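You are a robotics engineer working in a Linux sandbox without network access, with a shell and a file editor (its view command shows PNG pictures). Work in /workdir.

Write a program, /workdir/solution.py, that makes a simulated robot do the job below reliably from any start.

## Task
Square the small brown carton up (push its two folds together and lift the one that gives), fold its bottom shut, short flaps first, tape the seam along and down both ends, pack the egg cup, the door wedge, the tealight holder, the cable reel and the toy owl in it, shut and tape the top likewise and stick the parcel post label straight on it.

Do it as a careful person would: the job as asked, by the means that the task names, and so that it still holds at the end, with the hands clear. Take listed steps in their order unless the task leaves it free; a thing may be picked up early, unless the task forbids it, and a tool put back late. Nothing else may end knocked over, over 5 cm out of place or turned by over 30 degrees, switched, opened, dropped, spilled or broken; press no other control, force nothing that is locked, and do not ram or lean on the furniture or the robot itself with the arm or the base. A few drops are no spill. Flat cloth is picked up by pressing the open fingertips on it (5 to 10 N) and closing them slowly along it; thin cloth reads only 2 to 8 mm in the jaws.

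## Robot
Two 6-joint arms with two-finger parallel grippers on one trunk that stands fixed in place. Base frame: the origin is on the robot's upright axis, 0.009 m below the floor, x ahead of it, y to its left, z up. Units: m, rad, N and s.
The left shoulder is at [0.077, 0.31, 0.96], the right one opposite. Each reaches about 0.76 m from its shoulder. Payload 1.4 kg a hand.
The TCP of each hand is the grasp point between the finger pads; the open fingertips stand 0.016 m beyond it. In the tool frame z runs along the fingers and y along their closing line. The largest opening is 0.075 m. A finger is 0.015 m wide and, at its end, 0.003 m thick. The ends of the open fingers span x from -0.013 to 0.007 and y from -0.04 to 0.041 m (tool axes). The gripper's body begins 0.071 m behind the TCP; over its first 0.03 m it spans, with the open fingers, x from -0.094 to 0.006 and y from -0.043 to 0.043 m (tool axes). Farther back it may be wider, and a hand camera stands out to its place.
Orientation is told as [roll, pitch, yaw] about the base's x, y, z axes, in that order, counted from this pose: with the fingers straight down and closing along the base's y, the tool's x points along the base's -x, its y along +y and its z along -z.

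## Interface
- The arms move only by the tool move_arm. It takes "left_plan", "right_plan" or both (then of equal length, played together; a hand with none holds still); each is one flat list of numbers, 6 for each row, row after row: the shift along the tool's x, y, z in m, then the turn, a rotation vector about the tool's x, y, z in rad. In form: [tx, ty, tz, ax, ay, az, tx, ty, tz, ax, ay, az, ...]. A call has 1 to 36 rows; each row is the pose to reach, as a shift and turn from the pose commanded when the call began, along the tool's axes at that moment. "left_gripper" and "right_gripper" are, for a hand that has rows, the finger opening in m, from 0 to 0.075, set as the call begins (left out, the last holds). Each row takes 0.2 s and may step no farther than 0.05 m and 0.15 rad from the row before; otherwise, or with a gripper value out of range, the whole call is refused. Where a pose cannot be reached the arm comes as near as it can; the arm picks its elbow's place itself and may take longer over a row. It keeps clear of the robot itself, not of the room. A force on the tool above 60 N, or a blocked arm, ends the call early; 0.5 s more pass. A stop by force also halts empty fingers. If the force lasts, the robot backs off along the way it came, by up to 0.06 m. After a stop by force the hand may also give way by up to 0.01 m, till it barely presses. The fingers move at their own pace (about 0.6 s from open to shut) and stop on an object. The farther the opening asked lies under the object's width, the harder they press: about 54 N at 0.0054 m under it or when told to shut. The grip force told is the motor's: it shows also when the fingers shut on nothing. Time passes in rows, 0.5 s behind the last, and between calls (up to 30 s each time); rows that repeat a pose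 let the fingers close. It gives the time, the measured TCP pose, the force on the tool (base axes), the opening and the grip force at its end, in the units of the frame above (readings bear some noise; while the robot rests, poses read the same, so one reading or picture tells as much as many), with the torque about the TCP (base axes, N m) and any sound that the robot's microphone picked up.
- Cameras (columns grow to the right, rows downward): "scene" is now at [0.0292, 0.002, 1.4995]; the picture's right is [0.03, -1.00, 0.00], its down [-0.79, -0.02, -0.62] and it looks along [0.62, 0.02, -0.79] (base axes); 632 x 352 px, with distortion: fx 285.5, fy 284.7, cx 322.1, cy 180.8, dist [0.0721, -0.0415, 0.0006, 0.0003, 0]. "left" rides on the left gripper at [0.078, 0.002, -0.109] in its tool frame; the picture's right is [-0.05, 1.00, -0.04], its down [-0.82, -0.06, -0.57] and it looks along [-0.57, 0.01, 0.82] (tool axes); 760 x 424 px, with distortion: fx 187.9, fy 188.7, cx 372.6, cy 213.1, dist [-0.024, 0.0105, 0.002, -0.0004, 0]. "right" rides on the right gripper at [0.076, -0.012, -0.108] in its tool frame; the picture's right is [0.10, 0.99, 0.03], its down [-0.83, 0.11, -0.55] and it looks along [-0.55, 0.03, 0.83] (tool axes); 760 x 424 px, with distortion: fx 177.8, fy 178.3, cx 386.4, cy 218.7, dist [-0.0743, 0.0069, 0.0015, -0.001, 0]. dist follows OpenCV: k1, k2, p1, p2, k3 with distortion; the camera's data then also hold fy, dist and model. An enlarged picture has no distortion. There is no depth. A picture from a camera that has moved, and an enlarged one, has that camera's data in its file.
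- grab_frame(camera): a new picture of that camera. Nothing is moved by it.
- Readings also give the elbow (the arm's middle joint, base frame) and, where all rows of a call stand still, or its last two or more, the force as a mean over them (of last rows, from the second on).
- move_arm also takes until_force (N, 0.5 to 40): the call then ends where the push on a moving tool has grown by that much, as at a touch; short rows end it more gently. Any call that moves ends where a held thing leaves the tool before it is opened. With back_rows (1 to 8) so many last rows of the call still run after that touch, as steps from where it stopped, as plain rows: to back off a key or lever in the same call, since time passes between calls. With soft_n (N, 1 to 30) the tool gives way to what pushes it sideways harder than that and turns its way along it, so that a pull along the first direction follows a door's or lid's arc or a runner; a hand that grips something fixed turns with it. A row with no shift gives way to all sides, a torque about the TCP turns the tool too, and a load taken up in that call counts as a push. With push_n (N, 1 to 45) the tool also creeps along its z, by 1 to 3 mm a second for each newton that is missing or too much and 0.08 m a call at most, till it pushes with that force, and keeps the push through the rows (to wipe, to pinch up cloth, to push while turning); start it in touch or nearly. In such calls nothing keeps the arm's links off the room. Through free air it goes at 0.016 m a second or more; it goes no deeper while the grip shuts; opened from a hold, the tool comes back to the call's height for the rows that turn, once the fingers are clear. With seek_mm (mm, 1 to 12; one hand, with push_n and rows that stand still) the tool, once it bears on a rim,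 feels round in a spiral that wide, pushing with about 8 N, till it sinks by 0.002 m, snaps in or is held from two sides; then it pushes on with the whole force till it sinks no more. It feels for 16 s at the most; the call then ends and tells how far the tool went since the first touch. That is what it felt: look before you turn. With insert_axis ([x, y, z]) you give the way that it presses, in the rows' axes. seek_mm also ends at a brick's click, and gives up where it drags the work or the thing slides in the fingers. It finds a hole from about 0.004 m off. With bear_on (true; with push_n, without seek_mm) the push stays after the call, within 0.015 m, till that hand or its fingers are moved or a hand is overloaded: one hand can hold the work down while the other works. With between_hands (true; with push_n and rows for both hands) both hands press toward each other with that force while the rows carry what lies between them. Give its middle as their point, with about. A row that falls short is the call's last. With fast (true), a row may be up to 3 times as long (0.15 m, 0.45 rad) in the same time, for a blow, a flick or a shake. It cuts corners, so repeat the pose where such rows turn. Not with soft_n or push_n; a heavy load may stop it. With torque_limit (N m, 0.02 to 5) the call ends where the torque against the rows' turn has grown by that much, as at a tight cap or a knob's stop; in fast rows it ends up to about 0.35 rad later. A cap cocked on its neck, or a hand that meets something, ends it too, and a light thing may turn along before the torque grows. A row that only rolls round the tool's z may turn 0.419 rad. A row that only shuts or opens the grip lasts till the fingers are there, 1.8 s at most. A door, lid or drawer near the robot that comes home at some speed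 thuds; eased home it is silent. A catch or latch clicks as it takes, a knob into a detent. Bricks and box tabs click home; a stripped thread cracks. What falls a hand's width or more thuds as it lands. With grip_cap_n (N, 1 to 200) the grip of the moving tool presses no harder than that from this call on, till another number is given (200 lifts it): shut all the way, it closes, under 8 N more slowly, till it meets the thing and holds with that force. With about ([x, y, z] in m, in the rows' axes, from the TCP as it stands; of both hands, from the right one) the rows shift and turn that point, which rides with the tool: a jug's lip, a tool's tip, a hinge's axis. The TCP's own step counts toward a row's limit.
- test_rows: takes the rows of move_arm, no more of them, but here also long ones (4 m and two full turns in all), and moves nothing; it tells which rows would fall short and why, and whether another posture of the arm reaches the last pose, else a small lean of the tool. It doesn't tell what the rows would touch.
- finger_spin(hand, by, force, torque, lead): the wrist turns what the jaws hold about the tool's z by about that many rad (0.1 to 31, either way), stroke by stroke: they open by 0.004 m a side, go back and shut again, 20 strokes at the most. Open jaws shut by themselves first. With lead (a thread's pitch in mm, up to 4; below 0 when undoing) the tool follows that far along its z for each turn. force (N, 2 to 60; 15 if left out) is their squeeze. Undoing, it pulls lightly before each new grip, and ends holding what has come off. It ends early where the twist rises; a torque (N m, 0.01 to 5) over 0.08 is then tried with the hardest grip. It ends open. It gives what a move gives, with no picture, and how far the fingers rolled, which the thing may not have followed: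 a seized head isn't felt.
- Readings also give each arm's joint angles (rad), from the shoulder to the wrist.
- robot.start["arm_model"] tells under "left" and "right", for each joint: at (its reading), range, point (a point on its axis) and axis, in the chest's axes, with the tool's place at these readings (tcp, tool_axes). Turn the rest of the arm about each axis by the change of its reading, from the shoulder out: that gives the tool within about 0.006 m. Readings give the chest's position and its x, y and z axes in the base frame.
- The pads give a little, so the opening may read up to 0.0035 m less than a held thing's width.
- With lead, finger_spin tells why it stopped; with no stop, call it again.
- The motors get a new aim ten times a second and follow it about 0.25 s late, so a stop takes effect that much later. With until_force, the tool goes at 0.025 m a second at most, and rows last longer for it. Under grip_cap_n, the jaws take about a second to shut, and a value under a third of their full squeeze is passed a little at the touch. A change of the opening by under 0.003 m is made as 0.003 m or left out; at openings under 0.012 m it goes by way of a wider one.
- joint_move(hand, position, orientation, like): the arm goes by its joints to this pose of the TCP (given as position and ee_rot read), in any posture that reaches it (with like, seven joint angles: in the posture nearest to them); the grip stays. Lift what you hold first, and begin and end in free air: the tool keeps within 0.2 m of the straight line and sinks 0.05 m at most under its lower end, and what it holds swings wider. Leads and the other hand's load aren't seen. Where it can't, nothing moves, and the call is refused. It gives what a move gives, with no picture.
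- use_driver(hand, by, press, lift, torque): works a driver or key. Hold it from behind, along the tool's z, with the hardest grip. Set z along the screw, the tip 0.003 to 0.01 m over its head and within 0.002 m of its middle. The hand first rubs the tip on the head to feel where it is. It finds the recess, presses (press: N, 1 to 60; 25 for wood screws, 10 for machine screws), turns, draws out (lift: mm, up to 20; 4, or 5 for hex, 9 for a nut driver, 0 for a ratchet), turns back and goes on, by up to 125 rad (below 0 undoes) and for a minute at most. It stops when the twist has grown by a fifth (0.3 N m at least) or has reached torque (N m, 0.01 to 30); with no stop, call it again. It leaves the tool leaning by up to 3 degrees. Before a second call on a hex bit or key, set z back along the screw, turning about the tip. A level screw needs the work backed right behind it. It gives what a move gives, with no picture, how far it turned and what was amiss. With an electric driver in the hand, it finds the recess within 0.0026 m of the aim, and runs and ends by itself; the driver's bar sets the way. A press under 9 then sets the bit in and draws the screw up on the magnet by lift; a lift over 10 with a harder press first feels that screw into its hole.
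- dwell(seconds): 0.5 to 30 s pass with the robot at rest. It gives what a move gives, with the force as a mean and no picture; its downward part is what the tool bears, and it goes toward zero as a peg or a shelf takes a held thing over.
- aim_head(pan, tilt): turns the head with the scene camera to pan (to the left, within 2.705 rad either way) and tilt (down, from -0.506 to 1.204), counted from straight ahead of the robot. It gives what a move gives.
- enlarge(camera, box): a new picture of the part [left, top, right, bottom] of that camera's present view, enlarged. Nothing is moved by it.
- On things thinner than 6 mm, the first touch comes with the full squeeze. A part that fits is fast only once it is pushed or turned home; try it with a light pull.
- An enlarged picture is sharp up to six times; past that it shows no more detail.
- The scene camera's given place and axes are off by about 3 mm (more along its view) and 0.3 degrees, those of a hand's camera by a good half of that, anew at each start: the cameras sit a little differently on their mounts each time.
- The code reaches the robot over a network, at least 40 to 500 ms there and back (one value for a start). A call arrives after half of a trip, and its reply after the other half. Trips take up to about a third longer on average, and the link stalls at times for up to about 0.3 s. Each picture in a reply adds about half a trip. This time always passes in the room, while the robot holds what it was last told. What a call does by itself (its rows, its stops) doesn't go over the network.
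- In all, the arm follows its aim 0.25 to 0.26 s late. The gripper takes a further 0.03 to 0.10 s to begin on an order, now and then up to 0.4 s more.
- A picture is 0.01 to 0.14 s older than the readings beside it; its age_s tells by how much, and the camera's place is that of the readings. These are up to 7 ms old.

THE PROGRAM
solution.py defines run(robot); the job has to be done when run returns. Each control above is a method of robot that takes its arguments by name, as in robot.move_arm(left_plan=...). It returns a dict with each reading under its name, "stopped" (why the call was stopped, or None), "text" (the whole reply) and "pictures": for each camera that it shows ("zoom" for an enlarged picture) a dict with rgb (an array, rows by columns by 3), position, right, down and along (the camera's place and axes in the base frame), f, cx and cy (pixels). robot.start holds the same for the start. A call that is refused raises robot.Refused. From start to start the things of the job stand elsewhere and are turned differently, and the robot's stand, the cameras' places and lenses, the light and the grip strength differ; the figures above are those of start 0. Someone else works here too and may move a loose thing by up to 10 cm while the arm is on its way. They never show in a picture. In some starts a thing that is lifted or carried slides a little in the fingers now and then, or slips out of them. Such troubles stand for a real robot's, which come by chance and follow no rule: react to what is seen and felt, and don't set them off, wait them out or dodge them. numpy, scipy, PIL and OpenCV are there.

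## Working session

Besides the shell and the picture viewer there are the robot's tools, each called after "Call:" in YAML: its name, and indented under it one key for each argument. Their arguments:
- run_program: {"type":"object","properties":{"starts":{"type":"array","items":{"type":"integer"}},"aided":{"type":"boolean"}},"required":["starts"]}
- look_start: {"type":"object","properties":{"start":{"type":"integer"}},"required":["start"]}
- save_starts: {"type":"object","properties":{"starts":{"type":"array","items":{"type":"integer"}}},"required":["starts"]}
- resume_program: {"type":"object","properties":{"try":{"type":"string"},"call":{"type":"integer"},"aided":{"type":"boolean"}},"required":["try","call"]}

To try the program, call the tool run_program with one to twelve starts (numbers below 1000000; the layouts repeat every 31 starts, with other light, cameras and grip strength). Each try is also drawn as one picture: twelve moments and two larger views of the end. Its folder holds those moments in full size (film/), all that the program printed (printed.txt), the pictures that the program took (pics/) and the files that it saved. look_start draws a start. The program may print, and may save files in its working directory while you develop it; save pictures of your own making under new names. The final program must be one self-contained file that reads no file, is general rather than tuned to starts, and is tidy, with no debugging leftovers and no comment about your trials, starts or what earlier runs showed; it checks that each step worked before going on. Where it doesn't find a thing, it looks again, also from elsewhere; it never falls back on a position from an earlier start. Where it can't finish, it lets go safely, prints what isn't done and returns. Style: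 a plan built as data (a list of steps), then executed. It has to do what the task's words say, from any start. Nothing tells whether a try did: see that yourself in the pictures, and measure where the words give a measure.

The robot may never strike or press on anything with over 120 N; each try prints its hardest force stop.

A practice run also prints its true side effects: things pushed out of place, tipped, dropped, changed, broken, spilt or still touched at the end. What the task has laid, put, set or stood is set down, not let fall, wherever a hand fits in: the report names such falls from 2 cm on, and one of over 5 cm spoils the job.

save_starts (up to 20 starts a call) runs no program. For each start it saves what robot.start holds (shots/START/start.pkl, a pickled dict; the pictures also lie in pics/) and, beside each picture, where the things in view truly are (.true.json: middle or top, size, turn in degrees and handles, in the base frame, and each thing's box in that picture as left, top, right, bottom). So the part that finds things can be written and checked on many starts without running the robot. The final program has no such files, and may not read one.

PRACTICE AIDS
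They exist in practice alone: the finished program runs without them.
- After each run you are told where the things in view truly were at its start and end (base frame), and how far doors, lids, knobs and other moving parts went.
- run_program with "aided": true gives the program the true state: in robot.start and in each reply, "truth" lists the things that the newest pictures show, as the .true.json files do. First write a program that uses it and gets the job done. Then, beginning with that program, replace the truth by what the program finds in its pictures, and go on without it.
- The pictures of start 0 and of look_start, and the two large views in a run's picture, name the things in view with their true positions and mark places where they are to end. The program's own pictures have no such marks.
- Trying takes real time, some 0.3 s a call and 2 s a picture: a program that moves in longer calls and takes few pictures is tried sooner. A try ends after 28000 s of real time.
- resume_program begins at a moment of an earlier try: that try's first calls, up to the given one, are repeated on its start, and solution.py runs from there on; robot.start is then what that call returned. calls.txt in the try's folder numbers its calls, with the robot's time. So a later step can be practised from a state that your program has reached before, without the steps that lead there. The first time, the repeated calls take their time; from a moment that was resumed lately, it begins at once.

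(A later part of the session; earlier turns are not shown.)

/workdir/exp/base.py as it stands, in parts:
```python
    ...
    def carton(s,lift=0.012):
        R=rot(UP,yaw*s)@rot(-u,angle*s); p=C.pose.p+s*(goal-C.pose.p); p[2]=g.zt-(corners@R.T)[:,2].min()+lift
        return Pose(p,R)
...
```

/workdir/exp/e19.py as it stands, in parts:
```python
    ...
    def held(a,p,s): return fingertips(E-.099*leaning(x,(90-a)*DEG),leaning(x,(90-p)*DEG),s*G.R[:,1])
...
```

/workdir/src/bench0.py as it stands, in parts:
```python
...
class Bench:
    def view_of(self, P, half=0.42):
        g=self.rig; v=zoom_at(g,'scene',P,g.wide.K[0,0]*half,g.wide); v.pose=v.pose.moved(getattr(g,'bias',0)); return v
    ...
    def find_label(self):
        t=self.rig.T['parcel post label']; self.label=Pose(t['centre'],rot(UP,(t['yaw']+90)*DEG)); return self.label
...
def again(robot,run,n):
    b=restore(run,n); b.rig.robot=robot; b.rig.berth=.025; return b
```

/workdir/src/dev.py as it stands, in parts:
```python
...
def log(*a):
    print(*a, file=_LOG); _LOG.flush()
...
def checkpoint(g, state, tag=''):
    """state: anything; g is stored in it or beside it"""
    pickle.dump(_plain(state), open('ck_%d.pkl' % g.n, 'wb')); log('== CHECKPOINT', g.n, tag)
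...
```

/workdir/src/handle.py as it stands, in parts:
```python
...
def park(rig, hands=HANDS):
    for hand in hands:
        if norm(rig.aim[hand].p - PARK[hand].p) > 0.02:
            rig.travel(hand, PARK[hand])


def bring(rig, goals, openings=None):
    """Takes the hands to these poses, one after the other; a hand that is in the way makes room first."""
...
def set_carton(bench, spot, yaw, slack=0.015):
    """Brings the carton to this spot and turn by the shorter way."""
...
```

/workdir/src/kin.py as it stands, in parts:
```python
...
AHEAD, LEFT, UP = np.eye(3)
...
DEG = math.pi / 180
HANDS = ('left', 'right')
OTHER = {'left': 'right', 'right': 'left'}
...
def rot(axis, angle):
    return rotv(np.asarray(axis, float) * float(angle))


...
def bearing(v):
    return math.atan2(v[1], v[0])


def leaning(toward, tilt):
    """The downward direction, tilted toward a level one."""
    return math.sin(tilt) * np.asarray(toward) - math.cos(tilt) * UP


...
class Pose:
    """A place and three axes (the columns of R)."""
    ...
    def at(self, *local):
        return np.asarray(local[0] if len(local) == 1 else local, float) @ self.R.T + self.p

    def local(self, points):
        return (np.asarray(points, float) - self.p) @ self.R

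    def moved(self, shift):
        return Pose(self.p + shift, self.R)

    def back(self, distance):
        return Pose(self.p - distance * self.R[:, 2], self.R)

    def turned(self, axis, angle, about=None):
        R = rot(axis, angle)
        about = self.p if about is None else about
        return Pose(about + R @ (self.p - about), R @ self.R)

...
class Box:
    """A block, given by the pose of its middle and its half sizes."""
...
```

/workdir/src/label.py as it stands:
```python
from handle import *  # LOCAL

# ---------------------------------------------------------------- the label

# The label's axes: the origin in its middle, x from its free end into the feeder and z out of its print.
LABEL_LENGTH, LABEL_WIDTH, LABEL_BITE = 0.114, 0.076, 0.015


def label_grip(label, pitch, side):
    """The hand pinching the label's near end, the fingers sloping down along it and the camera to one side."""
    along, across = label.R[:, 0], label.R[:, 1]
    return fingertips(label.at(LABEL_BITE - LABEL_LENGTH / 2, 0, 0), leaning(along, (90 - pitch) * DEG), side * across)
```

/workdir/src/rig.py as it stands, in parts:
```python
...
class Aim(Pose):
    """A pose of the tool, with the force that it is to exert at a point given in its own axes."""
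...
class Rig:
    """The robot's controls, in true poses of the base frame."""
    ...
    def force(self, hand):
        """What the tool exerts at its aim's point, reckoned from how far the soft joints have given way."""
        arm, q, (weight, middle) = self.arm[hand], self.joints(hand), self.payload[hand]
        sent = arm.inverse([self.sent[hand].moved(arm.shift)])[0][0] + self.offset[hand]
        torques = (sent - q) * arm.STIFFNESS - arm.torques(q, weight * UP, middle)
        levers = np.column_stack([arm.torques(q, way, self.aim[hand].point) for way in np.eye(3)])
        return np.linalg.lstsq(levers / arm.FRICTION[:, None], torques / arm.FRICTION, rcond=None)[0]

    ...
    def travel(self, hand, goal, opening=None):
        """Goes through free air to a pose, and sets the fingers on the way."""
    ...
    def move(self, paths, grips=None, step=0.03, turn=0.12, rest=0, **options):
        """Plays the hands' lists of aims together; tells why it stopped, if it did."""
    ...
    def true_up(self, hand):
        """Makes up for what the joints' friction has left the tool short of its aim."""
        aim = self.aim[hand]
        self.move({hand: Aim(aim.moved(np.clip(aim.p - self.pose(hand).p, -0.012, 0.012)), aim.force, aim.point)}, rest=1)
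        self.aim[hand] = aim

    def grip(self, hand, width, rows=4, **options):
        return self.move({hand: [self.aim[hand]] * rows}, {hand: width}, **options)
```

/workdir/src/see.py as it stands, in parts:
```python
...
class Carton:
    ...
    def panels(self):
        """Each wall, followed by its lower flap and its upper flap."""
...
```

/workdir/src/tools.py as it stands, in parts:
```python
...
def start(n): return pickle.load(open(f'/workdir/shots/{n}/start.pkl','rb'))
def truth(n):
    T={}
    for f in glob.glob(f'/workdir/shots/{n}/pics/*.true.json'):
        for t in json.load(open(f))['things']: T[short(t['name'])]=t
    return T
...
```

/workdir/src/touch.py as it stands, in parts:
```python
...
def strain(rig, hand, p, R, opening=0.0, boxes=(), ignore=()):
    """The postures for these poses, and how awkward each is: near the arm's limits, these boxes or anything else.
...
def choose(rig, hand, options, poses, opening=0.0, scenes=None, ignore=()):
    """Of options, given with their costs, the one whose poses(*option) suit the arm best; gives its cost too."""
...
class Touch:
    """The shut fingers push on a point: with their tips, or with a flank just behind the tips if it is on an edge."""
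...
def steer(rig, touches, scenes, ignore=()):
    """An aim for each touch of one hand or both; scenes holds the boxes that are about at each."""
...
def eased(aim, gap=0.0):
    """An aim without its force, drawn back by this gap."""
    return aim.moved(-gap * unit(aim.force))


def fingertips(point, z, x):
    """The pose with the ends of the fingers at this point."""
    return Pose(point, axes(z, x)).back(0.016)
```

View /workdir/tmp/a.png

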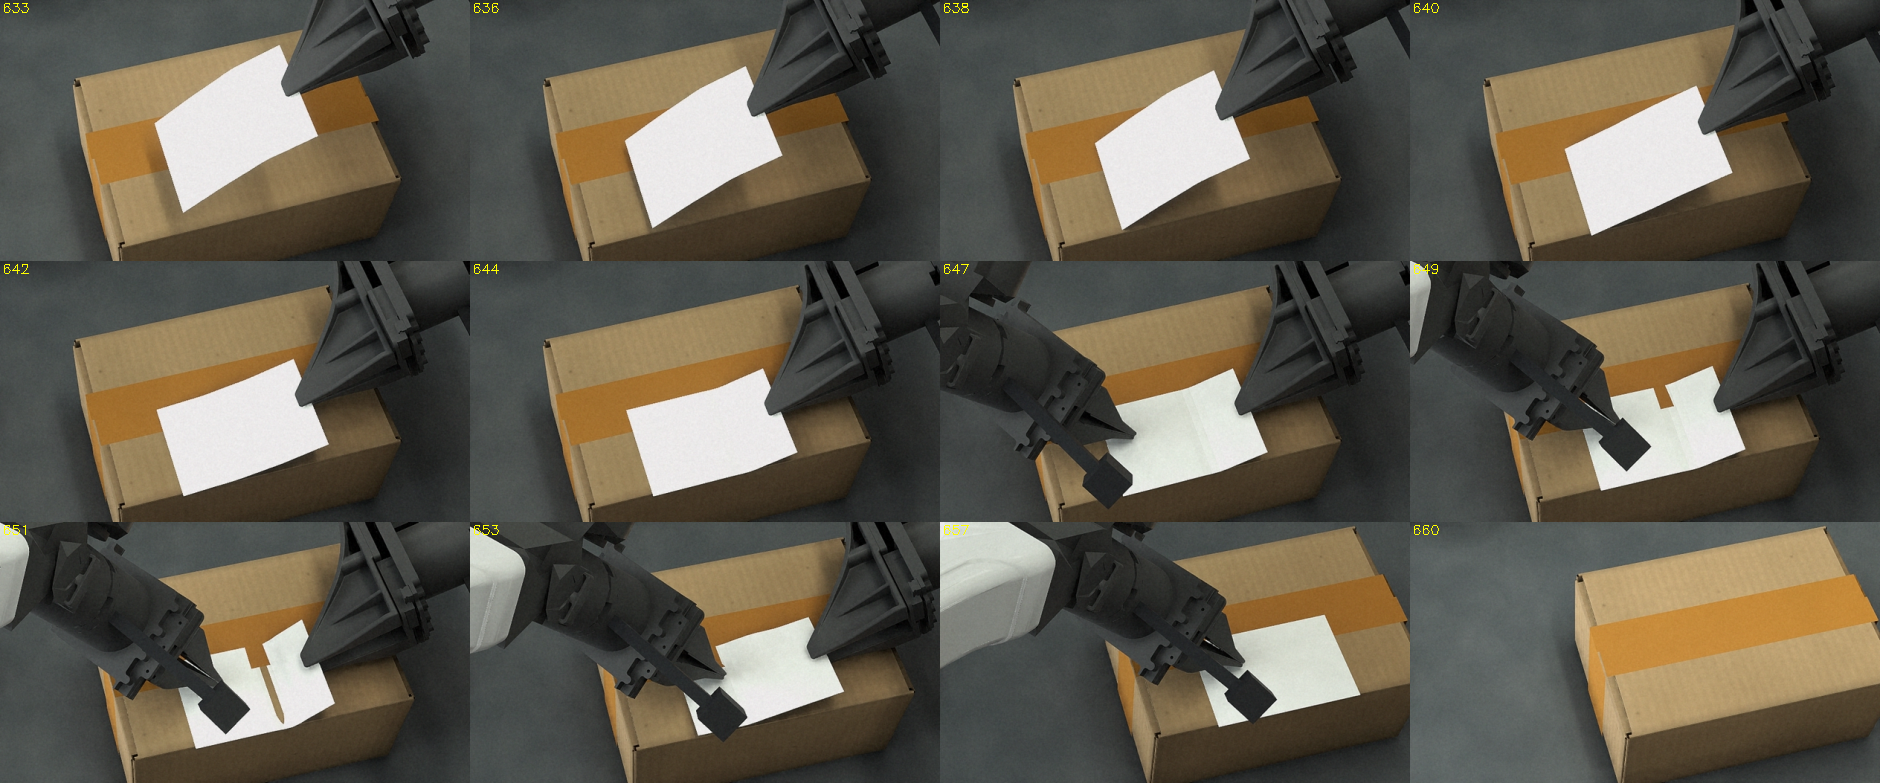

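```bash
cd /workdir && cat > tmp/t3.py <<'E'
import sys; sys.path.insert(0,'src')
from tools import *
from label import *
class R0: start=start(6)
g=Rig(R0)
g.obstacles['table']=[Box(Pose([0.7,0,.74-0.3]),(.6,1.2,.3))]
def cost(h,ps): return strain(g,h,np.array([p.p for p in ps]),np.array([p.R for p in ps]),0.02,(),('arm',))[1].max()
f=lambda c:'  - ' if c>99 else '%4.1f'%c
print('place: az', list(range(-135,136,15)))
for x in (.36,.5):
  for h in HANDS:
    for s in (1,-1):
        row=[]
        for az in range(-135,136,15):
            G=Pose([x-.02,-.18,.845],rot(UP,az*DEG)); a=G.R[:,0]
            row.append(f(cost(h,[label_grip(G,25,s).moved(.1*UP+.02*a),label_grip(G,20,s),label_grip(G,20,s).moved(-.04*a)])))
        print(x,h[0],'%2d'%s,''.join(row))
for n in range(31):
    t=truth(n).get('parcel post label')
    if not t: continue
    L=Pose(t['centre'],rot(UP,(t['yaw']+90)*DEG)); a=L.R[:,0]
    print('%2d'%n,t['centre'][:2],t['yaw']+90,'|'.join(''.join(f(cost(h,[label_grip(L,p,s).moved(-.04*a),label_grip(L,p,s),label_grip(L,p,s).moved(.015*a+.1*UP)])) for p in (15,35)) for h in HANDS for s in (1,-1)))
E
python3 tmp/t3.py
```

```text
place: az [-135, -120, -105, -90, -75, -60, -45, -30, -15, 0, 15, 30, 45, 60, 75, 90, 105, 120, 135]
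0.36 l  1   -   -   -  0.4 1.010.313.919.619.715.7  -   -   -   -   -   -   -   -   - 
0.36 l -1   -  0.8 0.0 0.0 0.111.312.914.3  -   -   -   -   -   -   -   -   -   -   - 
0.36 r  1   -   -   -   -   -   -   -   -   -   -   -   - 13.711.3 0.1 0.4  -   -   - 
0.36 r -1   -   -   -   -   -   - 13.413.915.415.9  -   -   -   -   -   -   -   -   - 
0.5 l  1   -   -   -   -  0.1 0.0 0.0 0.0 0.0  -   -   -   -   -   -   -   -   -   - 
0.5 l -1   -   -   -  0.1 0.0 0.0 0.0 0.0 0.5  -   -   -   -   -   -   -   -   -   - 
0.5 r  1   -   -   -   -   -   -   -   -   -   -   -  0.1 0.0 0.0 0.0  -   -   -   - 
0.5 r -1   -   -   -   -   -   -  0.0 0.0 0.0 1.1  -   -  0.9  -   -   -   -   -   - 
 0 [0.753, -0.106] 13.0   -   - |  -   - | 0.0 0.0| 0.0 0.0
 1 [0.761, -0.164] -7.0   -   - |  -   - | 0.0 0.0| 0.0 0.5
 2 [0.653, -0.005] 29.0   -   - |  -   - | 0.0 0.0| 0.0 0.0
 3 [0.613, 0.117] 8.0  0.0 0.0| 0.0 0.7| 0.0 0.9| 0.0 1.2
 4 [0.698, -0.034] 2.0  0.2  - | 0.0 0.9| 0.0 0.1| 0.0 0.1
 5 [0.736, 0.014] -5.0  0.0  - | 0.0 0.1| 0.0 1.0|  -   - 
 6 [0.663, -0.077] -6.0  0.0  - | 0.0 0.5| 0.0 0.6| 0.0 0.0
 7 [0.629, -0.154] -6.0  1.1  - | 0.1  - | 0.2 0.1| 0.0 0.0
 8 [0.671, -0.143] -6.0   -   - | 0.0  - | 0.0 0.1| 0.0 0.0
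 9 [0.628, -0.236] 4.0   -   - |  -   - | 1.0 0.0| 0.7 0.0
10 [0.674, -0.197] 8.0   -   - |  -   - | 0.0 0.0| 0.0 0.0
11 [0.712, 0.034] 2.0  0.0 0.8| 0.0 0.3| 0.0 0.4| 0.2  - 
12 [0.728, -0.091] 6.0   -   - | 0.6  - | 0.0 0.0| 0.0 0.0
13 [0.614, -0.002] -7.0  0.0 0.0| 0.0 0.2| 0.3  - | 0.0 0.0
14 [0.716, -0.222] 25.0   -   - |  -   - | 0.0 0.0| 0.0 0.0
15 [0.657, -0.181] 31.0   -   - |  -   - | 0.0 0.0| 0.0 0.1
16 [0.722, -0.084] 16.0   -   - |  -   - | 0.0 0.0| 0.0 0.0
17 [0.686, 0.024] -25.0  0.0 0.0| 0.0 0.0|  -   - |  -   - 
18 [0.637, -0.014] -10.0  0.0 0.0| 0.0 0.0| 0.3  - | 0.0 0.2
19 [0.755, -0.122] 1.0   -   - |  -   - | 0.0 0.0| 0.0 0.2
20 [0.641, -0.017] 8.0  0.0 1.0| 0.3  - | 0.0 0.0| 0.0 0.0
21 [0.699, 0.04] 0.0  0.0 0.1| 0.0 0.2| 0.0 0.7| 0.2  - 
22 [0.629, -0.025] -12.0  0.0 0.0| 0.0 0.0| 0.5  - | 0.0 0.0
23 [0.754, -0.112] -33.0  1.2  - |  -   - |  -   - |  -   - 
24 [0.666, -0.142] 9.0   -   - | 1.0  - | 0.0 0.0| 0.0 0.0
25 [0.753, -0.085] -1.0   -   - | 0.8  - | 0.0 0.0| 0.0 1.2
26 [0.726, -0.19] -6.0   -   - |  -   - | 0.0 0.0| 0.0 0.0
27 [0.652, -0.018] 7.0  0.0 1.2| 0.2  - | 0.0 0.0| 0.0 0.0
28 [0.65, -0.051] 1.0  0.0  - | 0.1  - | 0.0 0.2| 0.0 0.0
29 [0.644, -0.213] -4.0   -   - | 0.8  - | 0.6 0.0| 0.0 0.0
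30 [0.695, 0.044] 4.0  0.0 0.3| 0.0 0.5| 0.0 0.3| 0.0  - 
```

```bash
cd /workdir && cat > src/label.py <<'E'
from handle import *  # LOCAL

# ---------------------------------------------------------------- the label

# The label's axes: the origin in its middle, x from the end that is pinched to the other and z out of its print.
LABEL_LENGTH, LABEL_WIDTH, LABEL_BITE = 0.114, 0.076, 0.014


def label_grip(label, side, slant, pitch, slope=0):
    """The hand on the label's end, which it bends up by pitch, while the label rises by slope from its other end."""
    point = label.at(LABEL_LENGTH / 2, 0, 0) - (LABEL_LENGTH - LABEL_BITE) * leaning(label.R[:, 0], (90 - slope) * DEG)
    R = label.R @ rot(LEFT, pitch * DEG) @ rot(UP, slant * DEG)
    return fingertips(point, R[:, 0], side * R[:, 1])


def label_place(lid, end, flap):
    return lid * Pose([0, 0.033 * flap, 0], rot(UP, end * DEG))


def plan_label(bench, label, turns):
    """The hand, grip, place and turn of the carton that suit both taking the label and laying it."""
    rig, lid, plans = bench.rig, bench.carton.lid(), []
    for hand, side, slant in itertools.product(HANDS, (1, -1), (0, -20, 20, -40, 40)):
        def taking(pitch):
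            pose = label_grip(label, side, slant, pitch)
            return [pose.moved(-0.035 * label.R[:, 0]), pose, label_grip(label, side, slant, pitch, 50).moved(0.04 * UP)]

        def laying(pitch, end, flap, turn):
            place = label_place(lid.turned(UP, turn * DEG), end, flap)
            pose = label_grip(place, side, slant, pitch, 5)
            return [label_grip(place, side, slant, pitch, pitch + 15).moved(0.03 * UP), pose, pose.back(0.04)]

        take, first = choose(rig, hand, {(pitch,): pitch / 100 for pitch in (12, 20, 28, 36)}, taking, 0.036,
                             [rig.obstacles['label feeder']] * 3, ('label feeder', 'arm'))
        options = {option: option[0] / 100 + (option[2] > 0) / 10 + (option[3] != 0) / 2
                   for option in itertools.product((22, 32, 42), (0, 180), (-1, 1), turns)}
        lay, second = choose(rig, hand, options, laying, 0.015, None, ('carton', 'arm'))
        plans.append((first + second + abs(slant) / 150, hand, (side, slant), take[0], lay))
    log('label plan', min(plans))  # DEV
    return min(plans)[1:]


def dab(rig, way, press):
    """Presses one spot after another; wiping would drag the carton along."""
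    (hand, aims), = way.items()
    rows = [row for aim in aims for row in (eased(aim, 0.012), eased(aim), aim, aim, aim, eased(aim), eased(aim, 0.012))]
    rig.move({hand: rows[:-2] + [Aim(aims[-1], -press * UP)] if press else rows}, step=0.008, rest=1)


def stick_label(bench):
    rig = bench.rig
    label = bench.find_label()
    turn = plan_label(bench, label, range(-90, 90, 15))[-1][-1]
    set_carton(bench, bench.spot, bearing(bench.carton.pose.R[:, 0]) + turn * DEG, 0.025)
    hand, grip, first_pitch, (pitch, end, flap, _) = plan_label(bench, label, [0])
    place, presser = label_place(bench.carton.lid(), end, flap), OTHER[hand]

    def see(tag):  # DEV
        g=rig; lid=bench.carton.lid(); bench.view_of(lid.p,.25); t=g.T['parcel post label']; log('>>',tag,*[np.round(place.local(g.pose(h).at(0,0,.016)),3) for h in HANDS],*[np.round(g.force(h),1) for h in HANDS],np.round(place.local(t['centre']),3),t['yaw'],t['tilt'],t['foot_top_z'],g.T['carton']['centre'],g.T['carton']['yaw'])  # DEV
    pose = label_grip(label, *grip, first_pitch)
    rig.travel(hand, pose.moved(-0.035 * label.R[:, 0]), 0.036)
    rig.true_up(hand)
    rig.move({hand: pose}, step=0.01, rest=1)
    rig.grip(hand, 0, 6, grip_cap_n=30)
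    rig.move({hand: [label_grip(label, *grip, first_pitch, slope) for slope in (15, 30, 50)]}, step=0.006)
    rig.move({hand: rig.aim[hand].moved(0.04 * UP)}, step=0.006, rest=1)
    rig.held[hand] = np.c_[rig.aim[hand].local([label.at(u, v, 0.097 - u) for u in (0.045, 0.015) for v in (-0.02, 0.02)]), [0.025] * 4]
    rig.travel(hand, label_grip(place, *grip, pitch, pitch + 15).moved(0.03 * UP))
    rig.true_up(hand)
    rig.held[hand] = None
    see('hover'); checkpoint(rig, bench)  # DEV
    rig.move({hand: [label_grip(place, *grip, pitch, slope) for slope in np.linspace(pitch + 15, 4, 5)]}, step=0.006, rest=1)
    see('laid')  # DEV
    spots = [Touch(place.at(u, 0, 0), -8 * UP) for u in np.linspace(0.05, -0.05, 8)]
    aims = steer(rig, {presser: spots[:5]}, [bench.carton.panels()] * 5)[presser]
    bring(rig, {presser: eased(aims[0], 0.025)})
    dab(rig, {presser: aims}, 20)
    see('pressed'); checkpoint(rig, bench)  # DEV
    rig.grip(hand, 0.012)
    see('open')  # DEV
    for d in (0.015, 0.015, 0.02):  # DEV
        rig.move({hand: rig.aim[hand].back(d)}, step=0.004, rest=1); see('back')  # DEV
    park(rig, [hand])
    see('parked')  # DEV
    rig.move({presser: [eased(aims[-1]), eased(aims[-1], 0.012)]}, step=0.008)
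    dab(rig, {presser: [Aim(aims[-1].moved(spot.point - spots[4].point), spot.force) for spot in spots[5:]]}, 0)
    park(rig)
    see('done')  # DEV
E
cat > exp/e20.py <<'E'
def run(robot):
    b=again(robot,'049',589); stick_label(b); checkpoint(b.rig,b,'done')
E
./mk e20 && python3 src/fake.py 049 589 2>&1 | grep -v '^choose' | tail -12
```

```text
label plan (np.float64(0.7076918898290926), 'left', (-1, -20), 28, (22, 0, -1, 0))
label plan (np.float64(0.7076918898290926), 'left', (-1, -20), 28, (22, 0, -1, 0))
== CHECKPOINT 598 
steer 0.0 r 0,0,0,0,0
== CHECKPOINT 605 
== CHECKPOINT 620 done
sim 84 s, cpu 1 s
```

```bash
cd /workdir && ls -la src exp && wc -l src/*.py
```

```text
exp:
total 108
drwxr-xr-x  2 agent agent  4096 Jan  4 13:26 .
drwxr-xr-x 10 agent agent  4096 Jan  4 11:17 ..
-rw-r--r--  1 agent agent 12883 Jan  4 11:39 base.py
-rw-r--r--  1 agent agent  1364 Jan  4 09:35 e1.py
-rw-r--r--  1 agent agent  1247 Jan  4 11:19 e10.py
-rw-r--r--  1 agent agent  1402 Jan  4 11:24 e11.py
-rw-r--r--  1 agent agent   993 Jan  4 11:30 e12.py
-rw-r--r--  1 agent agent  1328 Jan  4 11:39 e13.py
-rw-r--r--  1 agent agent   652 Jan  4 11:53 e14.py
-rw-r--r--  1 agent agent   395 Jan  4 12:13 e15.py
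-rw-r--r--  1 agent agent   581 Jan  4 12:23 e16.py
-rw-r--r--  1 agent agent   445 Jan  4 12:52 e17.py
-rw-r--r--  1 agent agent  1477 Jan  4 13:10 e18.py
-rw-r--r--  1 agent agent  1743 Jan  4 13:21 e19.py
-rw-r--r--  1 agent agent  2591 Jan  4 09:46 e2.py
-rw-r--r--  1 agent agent    89 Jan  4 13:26 e20.py
-rw-r--r--  1 agent agent  1638 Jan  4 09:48 e3.py
-rw-r--r--  1 agent agent  1721 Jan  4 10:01 e4.py
-rw-r--r--  1 agent agent  1288 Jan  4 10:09 e5.py
-rw-r--r--  1 agent agent  1067 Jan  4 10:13 e6.py
-rw-r--r--  1 agent agent    93 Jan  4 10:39 e7.py
-rw-r--r--  1 agent agent  1269 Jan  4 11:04 e8.py
-rw-r--r--  1 agent agent  1652 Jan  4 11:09 e9.py
-rw-r--r--  1 agent agent   340 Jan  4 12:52 t1.py

src:
total 124
drwxr-xr-x  2 agent agent  4096 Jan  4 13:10 .
drwxr-xr-x 10 agent agent  4096 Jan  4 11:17 ..
-rw-r--r--  1 agent agent  2082 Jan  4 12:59 bench0.py
-rw-r--r--  1 agent agent  3328 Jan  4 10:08 calib.py
-rw-r--r--  1 agent agent  4403 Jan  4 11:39 dev.py
-rw-r--r--  1 agent agent  1982 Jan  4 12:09 fake.py
-rw-r--r--  1 agent agent  5034 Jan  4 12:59 fold.py
-rw-r--r--  1 agent agent  6148 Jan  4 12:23 handle.py
-rw-r--r--  1 agent agent  9087 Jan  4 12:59 kin.py
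-rw-r--r--  1 agent agent  4939 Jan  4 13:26 label.py
-rw-r--r--  1 agent agent  5963 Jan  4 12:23 pack.py
-rw-r--r--  1 agent agent 12884 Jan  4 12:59 rig.py
-rw-r--r--  1 agent agent  9396 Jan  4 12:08 see.py
-rw-r--r--  1 agent agent  4124 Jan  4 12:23 tape.py
-rw-r--r--  1 agent agent  4315 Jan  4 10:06 tools.py
-rw-r--r--  1 agent agent  5374 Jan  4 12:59 touch.py
   30 src/bench0.py
   65 src/calib.py
   78 src/dev.py
   34 src/fake.py
  102 src/fold.py
  127 src/handle.py
  239 src/kin.py
   88 src/label.py
  119 src/pack.py
  245 src/rig.py
  196 src/see.py
   79 src/tape.py
   78 src/tools.py
  114 src/touch.py
 1594 total
```

Call:
resume_program:
  try: "049_start6"
  call: 589
  aided: true

```text
start 6: the program ran to its end; ended at 1879 s after 31 calls; force stops 0; side effects: none; picture: runs/052_start6/film.png
truly, at the start (base frame, m): small brown carton middle [0.425, -0.142, 0.747], turned -108.0 degrees; egg cup middle [0.553, 0.073, 0.771], turned -117.0 degrees; small brown carton inside top [0.382, -0.128, 0.823], turned -108.0 degrees; door wedge middle [0.495, 0.215, 0.765], turned -164.0 degrees; tealight holder middle [0.479, 0.135, 0.765], turned 154.0 degrees; cable reel middle [0.552, 0.139, 0.762], turned 97.0 degrees; toy owl middle [0.485, 0.058, 0.77], turned -80.0 degrees; parcel post label middle [0.663, -0.077, 0.82], turned -96.0 degrees; small brown carton left bottom flap middle [0.354, -0.083, 0.753], turned to 0.0 degrees (shut 90.0, open 0.0); small brown carton front bottom flap middle [0.34, -0.115, 0.747], turned to 0.0 degrees (shut 90.0, open 0.0); small brown carton left wall middle [0.435, -0.108, 0.753], turned to 2.0 degrees (shut 90.0, open 0.0); small brown carton back bottom flap middle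 [0.295, -0.258, 0.756], turned to 0.0 degrees (shut 90.0, open 0.0); small brown carton back wall middle [0.379, -0.285, 0.756], turned to 178.0 degrees (shut 90.0, open 0.0); small brown carton right bottom flap middle [0.288, -0.292, 0.749], turned to -0.0 degrees (shut 90.0, open 0.0); small brown carton left top flap middle [0.516, -0.134, 0.753], turned to 0.0 degrees (shut 90.0, open 0.0); small brown carton front top flap middle [0.509, -0.168, 0.747], turned to 0.0 degrees (shut 90.0, open 0.0)
truly, at the end (base frame, m): small brown carton middle [0.451, -0.193, 0.797], turned -92.0 degrees; parcel post label middle [0.345, -0.194, 0.85], turned 178.0 degrees; blue tape gun middle [0.343, -0.71, 0.774], turned -115.0 degrees; small brown carton right wall middle [0.37, -0.302, 0.797], turned to 89.1 degrees (shut 90.0, open 0.0); small brown carton right top flap middle [0.371, -0.264, 0.844], turned to 90.0 degrees (shut 90.0, open 0.0); small brown carton back top flap middle [0.336, -0.19, 0.848], turned to 90.3 degrees (shut 90.0, open 0.0); small brown carton back wall middle [0.298, -0.188, 0.797], turned to 90.9 degrees (shut 90.0, open 0.0)
truly, parts that move: small brown carton left bottom flap turns from 90 (shut) to 0 (open) degrees: 0 at the start, 0 to 0 on the way, 0 at the end; small brown carton front bottom flap turns from 90 (shut) to 0 (open) degrees: 0 at the start, 0 to 0 on the way, 0 at the end; small brown carton left wall turns from 90 (shut) to 0 (open) degrees: 2 at the start, 2 to 89.1 on the way, 89.1 at the end; small brown carton back bottom flap turns from 90 (shut) to 0 (open) degrees: 0 at the start, 0 to 0 on the way, 0 at the end; small brown carton back wall turns from 90 (shut) to 0 (open) degrees: 178 at the start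, 90.9 to 178 on the way, 90.9 at the end; small brown carton right bottom flap turns from 90 (shut) to 0 (open) degrees: -0 at the start, -0 to -0 on the way, -0 at the end; small brown carton left top flap turns from 90 (shut) to 0 (open) degrees: 0 at the start, 0 to 90 on the way, 90 at the end; small brown carton front top flap turns from 90 (shut) to 0 (open) degrees: 0 at the start, 0 to 90.3 on the way, 90.2 at the end
```

```bash
cd /workdir && ./lg 052 200 | grep -v '^choose'; ALL=1 ./zs - 4 470
```

```text
runs/052_start6
label plan (np.float64(0.7076918898290926), 'left', (-1, -20), 28, (22, 0, -1, 0))
label plan (np.float64(0.7076918898290926), 'left', (-1, -20), 28, (22, 0, -1, 0))
>> hover [-0.024 -0.001 0.084] [ 0.451 0.027 -0.026] [-0.6 -1. 0. ] [0.2 0.8 2.3] [0.014 0.004 0.054] 179.0 38 [0.872, 0.936] [0.451, -0.193, 0.797] -92.0
== CHECKPOINT 598 
>> laid [-0.04 0.001 0.015] [ 0.451 0.027 -0.026] [0.4 0.4 0.4] [0.2 0.8 2.3] [0.007 0.005 0.009] 179.0 3 [0.85, 0.868] [0.451, -0.193, 0.797] -92.0
steer 0.0 r 0,0,0,0,0
>> pressed [-0.04 0.003 0.012] [-0.006 0.005 -0.001] [0.1 0.7 1.3] [ -0.4 0.3 -19.7] [0.007 0.006 0.008] 178.0 1 [0.85, 0.867] [0.451, -0.193, 0.797] -92.0
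== CHECKPOINT 605 
>> open [-0.04 0.003 0.014] [-0.006 0.005 -0.001] [0.2 0.6 1. ] [ -0.3 0.3 -19.5] [0.006 0.005 0.005] 178.0 0 [0.849, 0.862] [0.451, -0.193, 0.797] -92.0
>> back [-0.052 0.005 0.014] [-0.006 0.005 -0.001] [0.6 0.7 0.6] [ -0.3 0.3 -19.5] [0.006 0.005 0.004] 178.0 0 [0.849, 0.858] [0.451, -0.193, 0.797] -92.0
>> back [-0.064 0.007 0.015] [-0.006 0.005 -0.001] [0.7 1.7 0.3] [ -0.4 0.3 -19.4] [0.006 0.005 0.002] 178.0 0 [0.849, 0.856] [0.451, -0.193, 0.797] -92.0
>> back [-0.086 0.014 0.015] [-0.006 0.005 -0.001] [-0.3 1.6 -0.1] [ -0.4 0.3 -19.4] [0.006 0.005 0.002] 178.0 0 [0.849, 0.855] [0.451, -0.193, 0.797] -92.0
>> parked [-0.699 -0.268 0.134] [-0.006 0.005 -0.001] [-0.7 -0.1 -1.6] [ -0.4 0.3 -19.4] [0.006 0.005 0.002] 178.0 0 [0.849, 0.855] [0.451, -0.193, 0.797] -92.0
>> done [-0.699 -0.268 0.134] [ 0.342 -0.223 0.132] [-0.7 -0.1 -1.5] [-0.4 0. 1.4] [ 0.005 0.005 -0. ] 178.0 0 [0.849, 0.851] [0.451, -0.193, 0.797] -92.0
== CHECKPOINT 620 done
9
```

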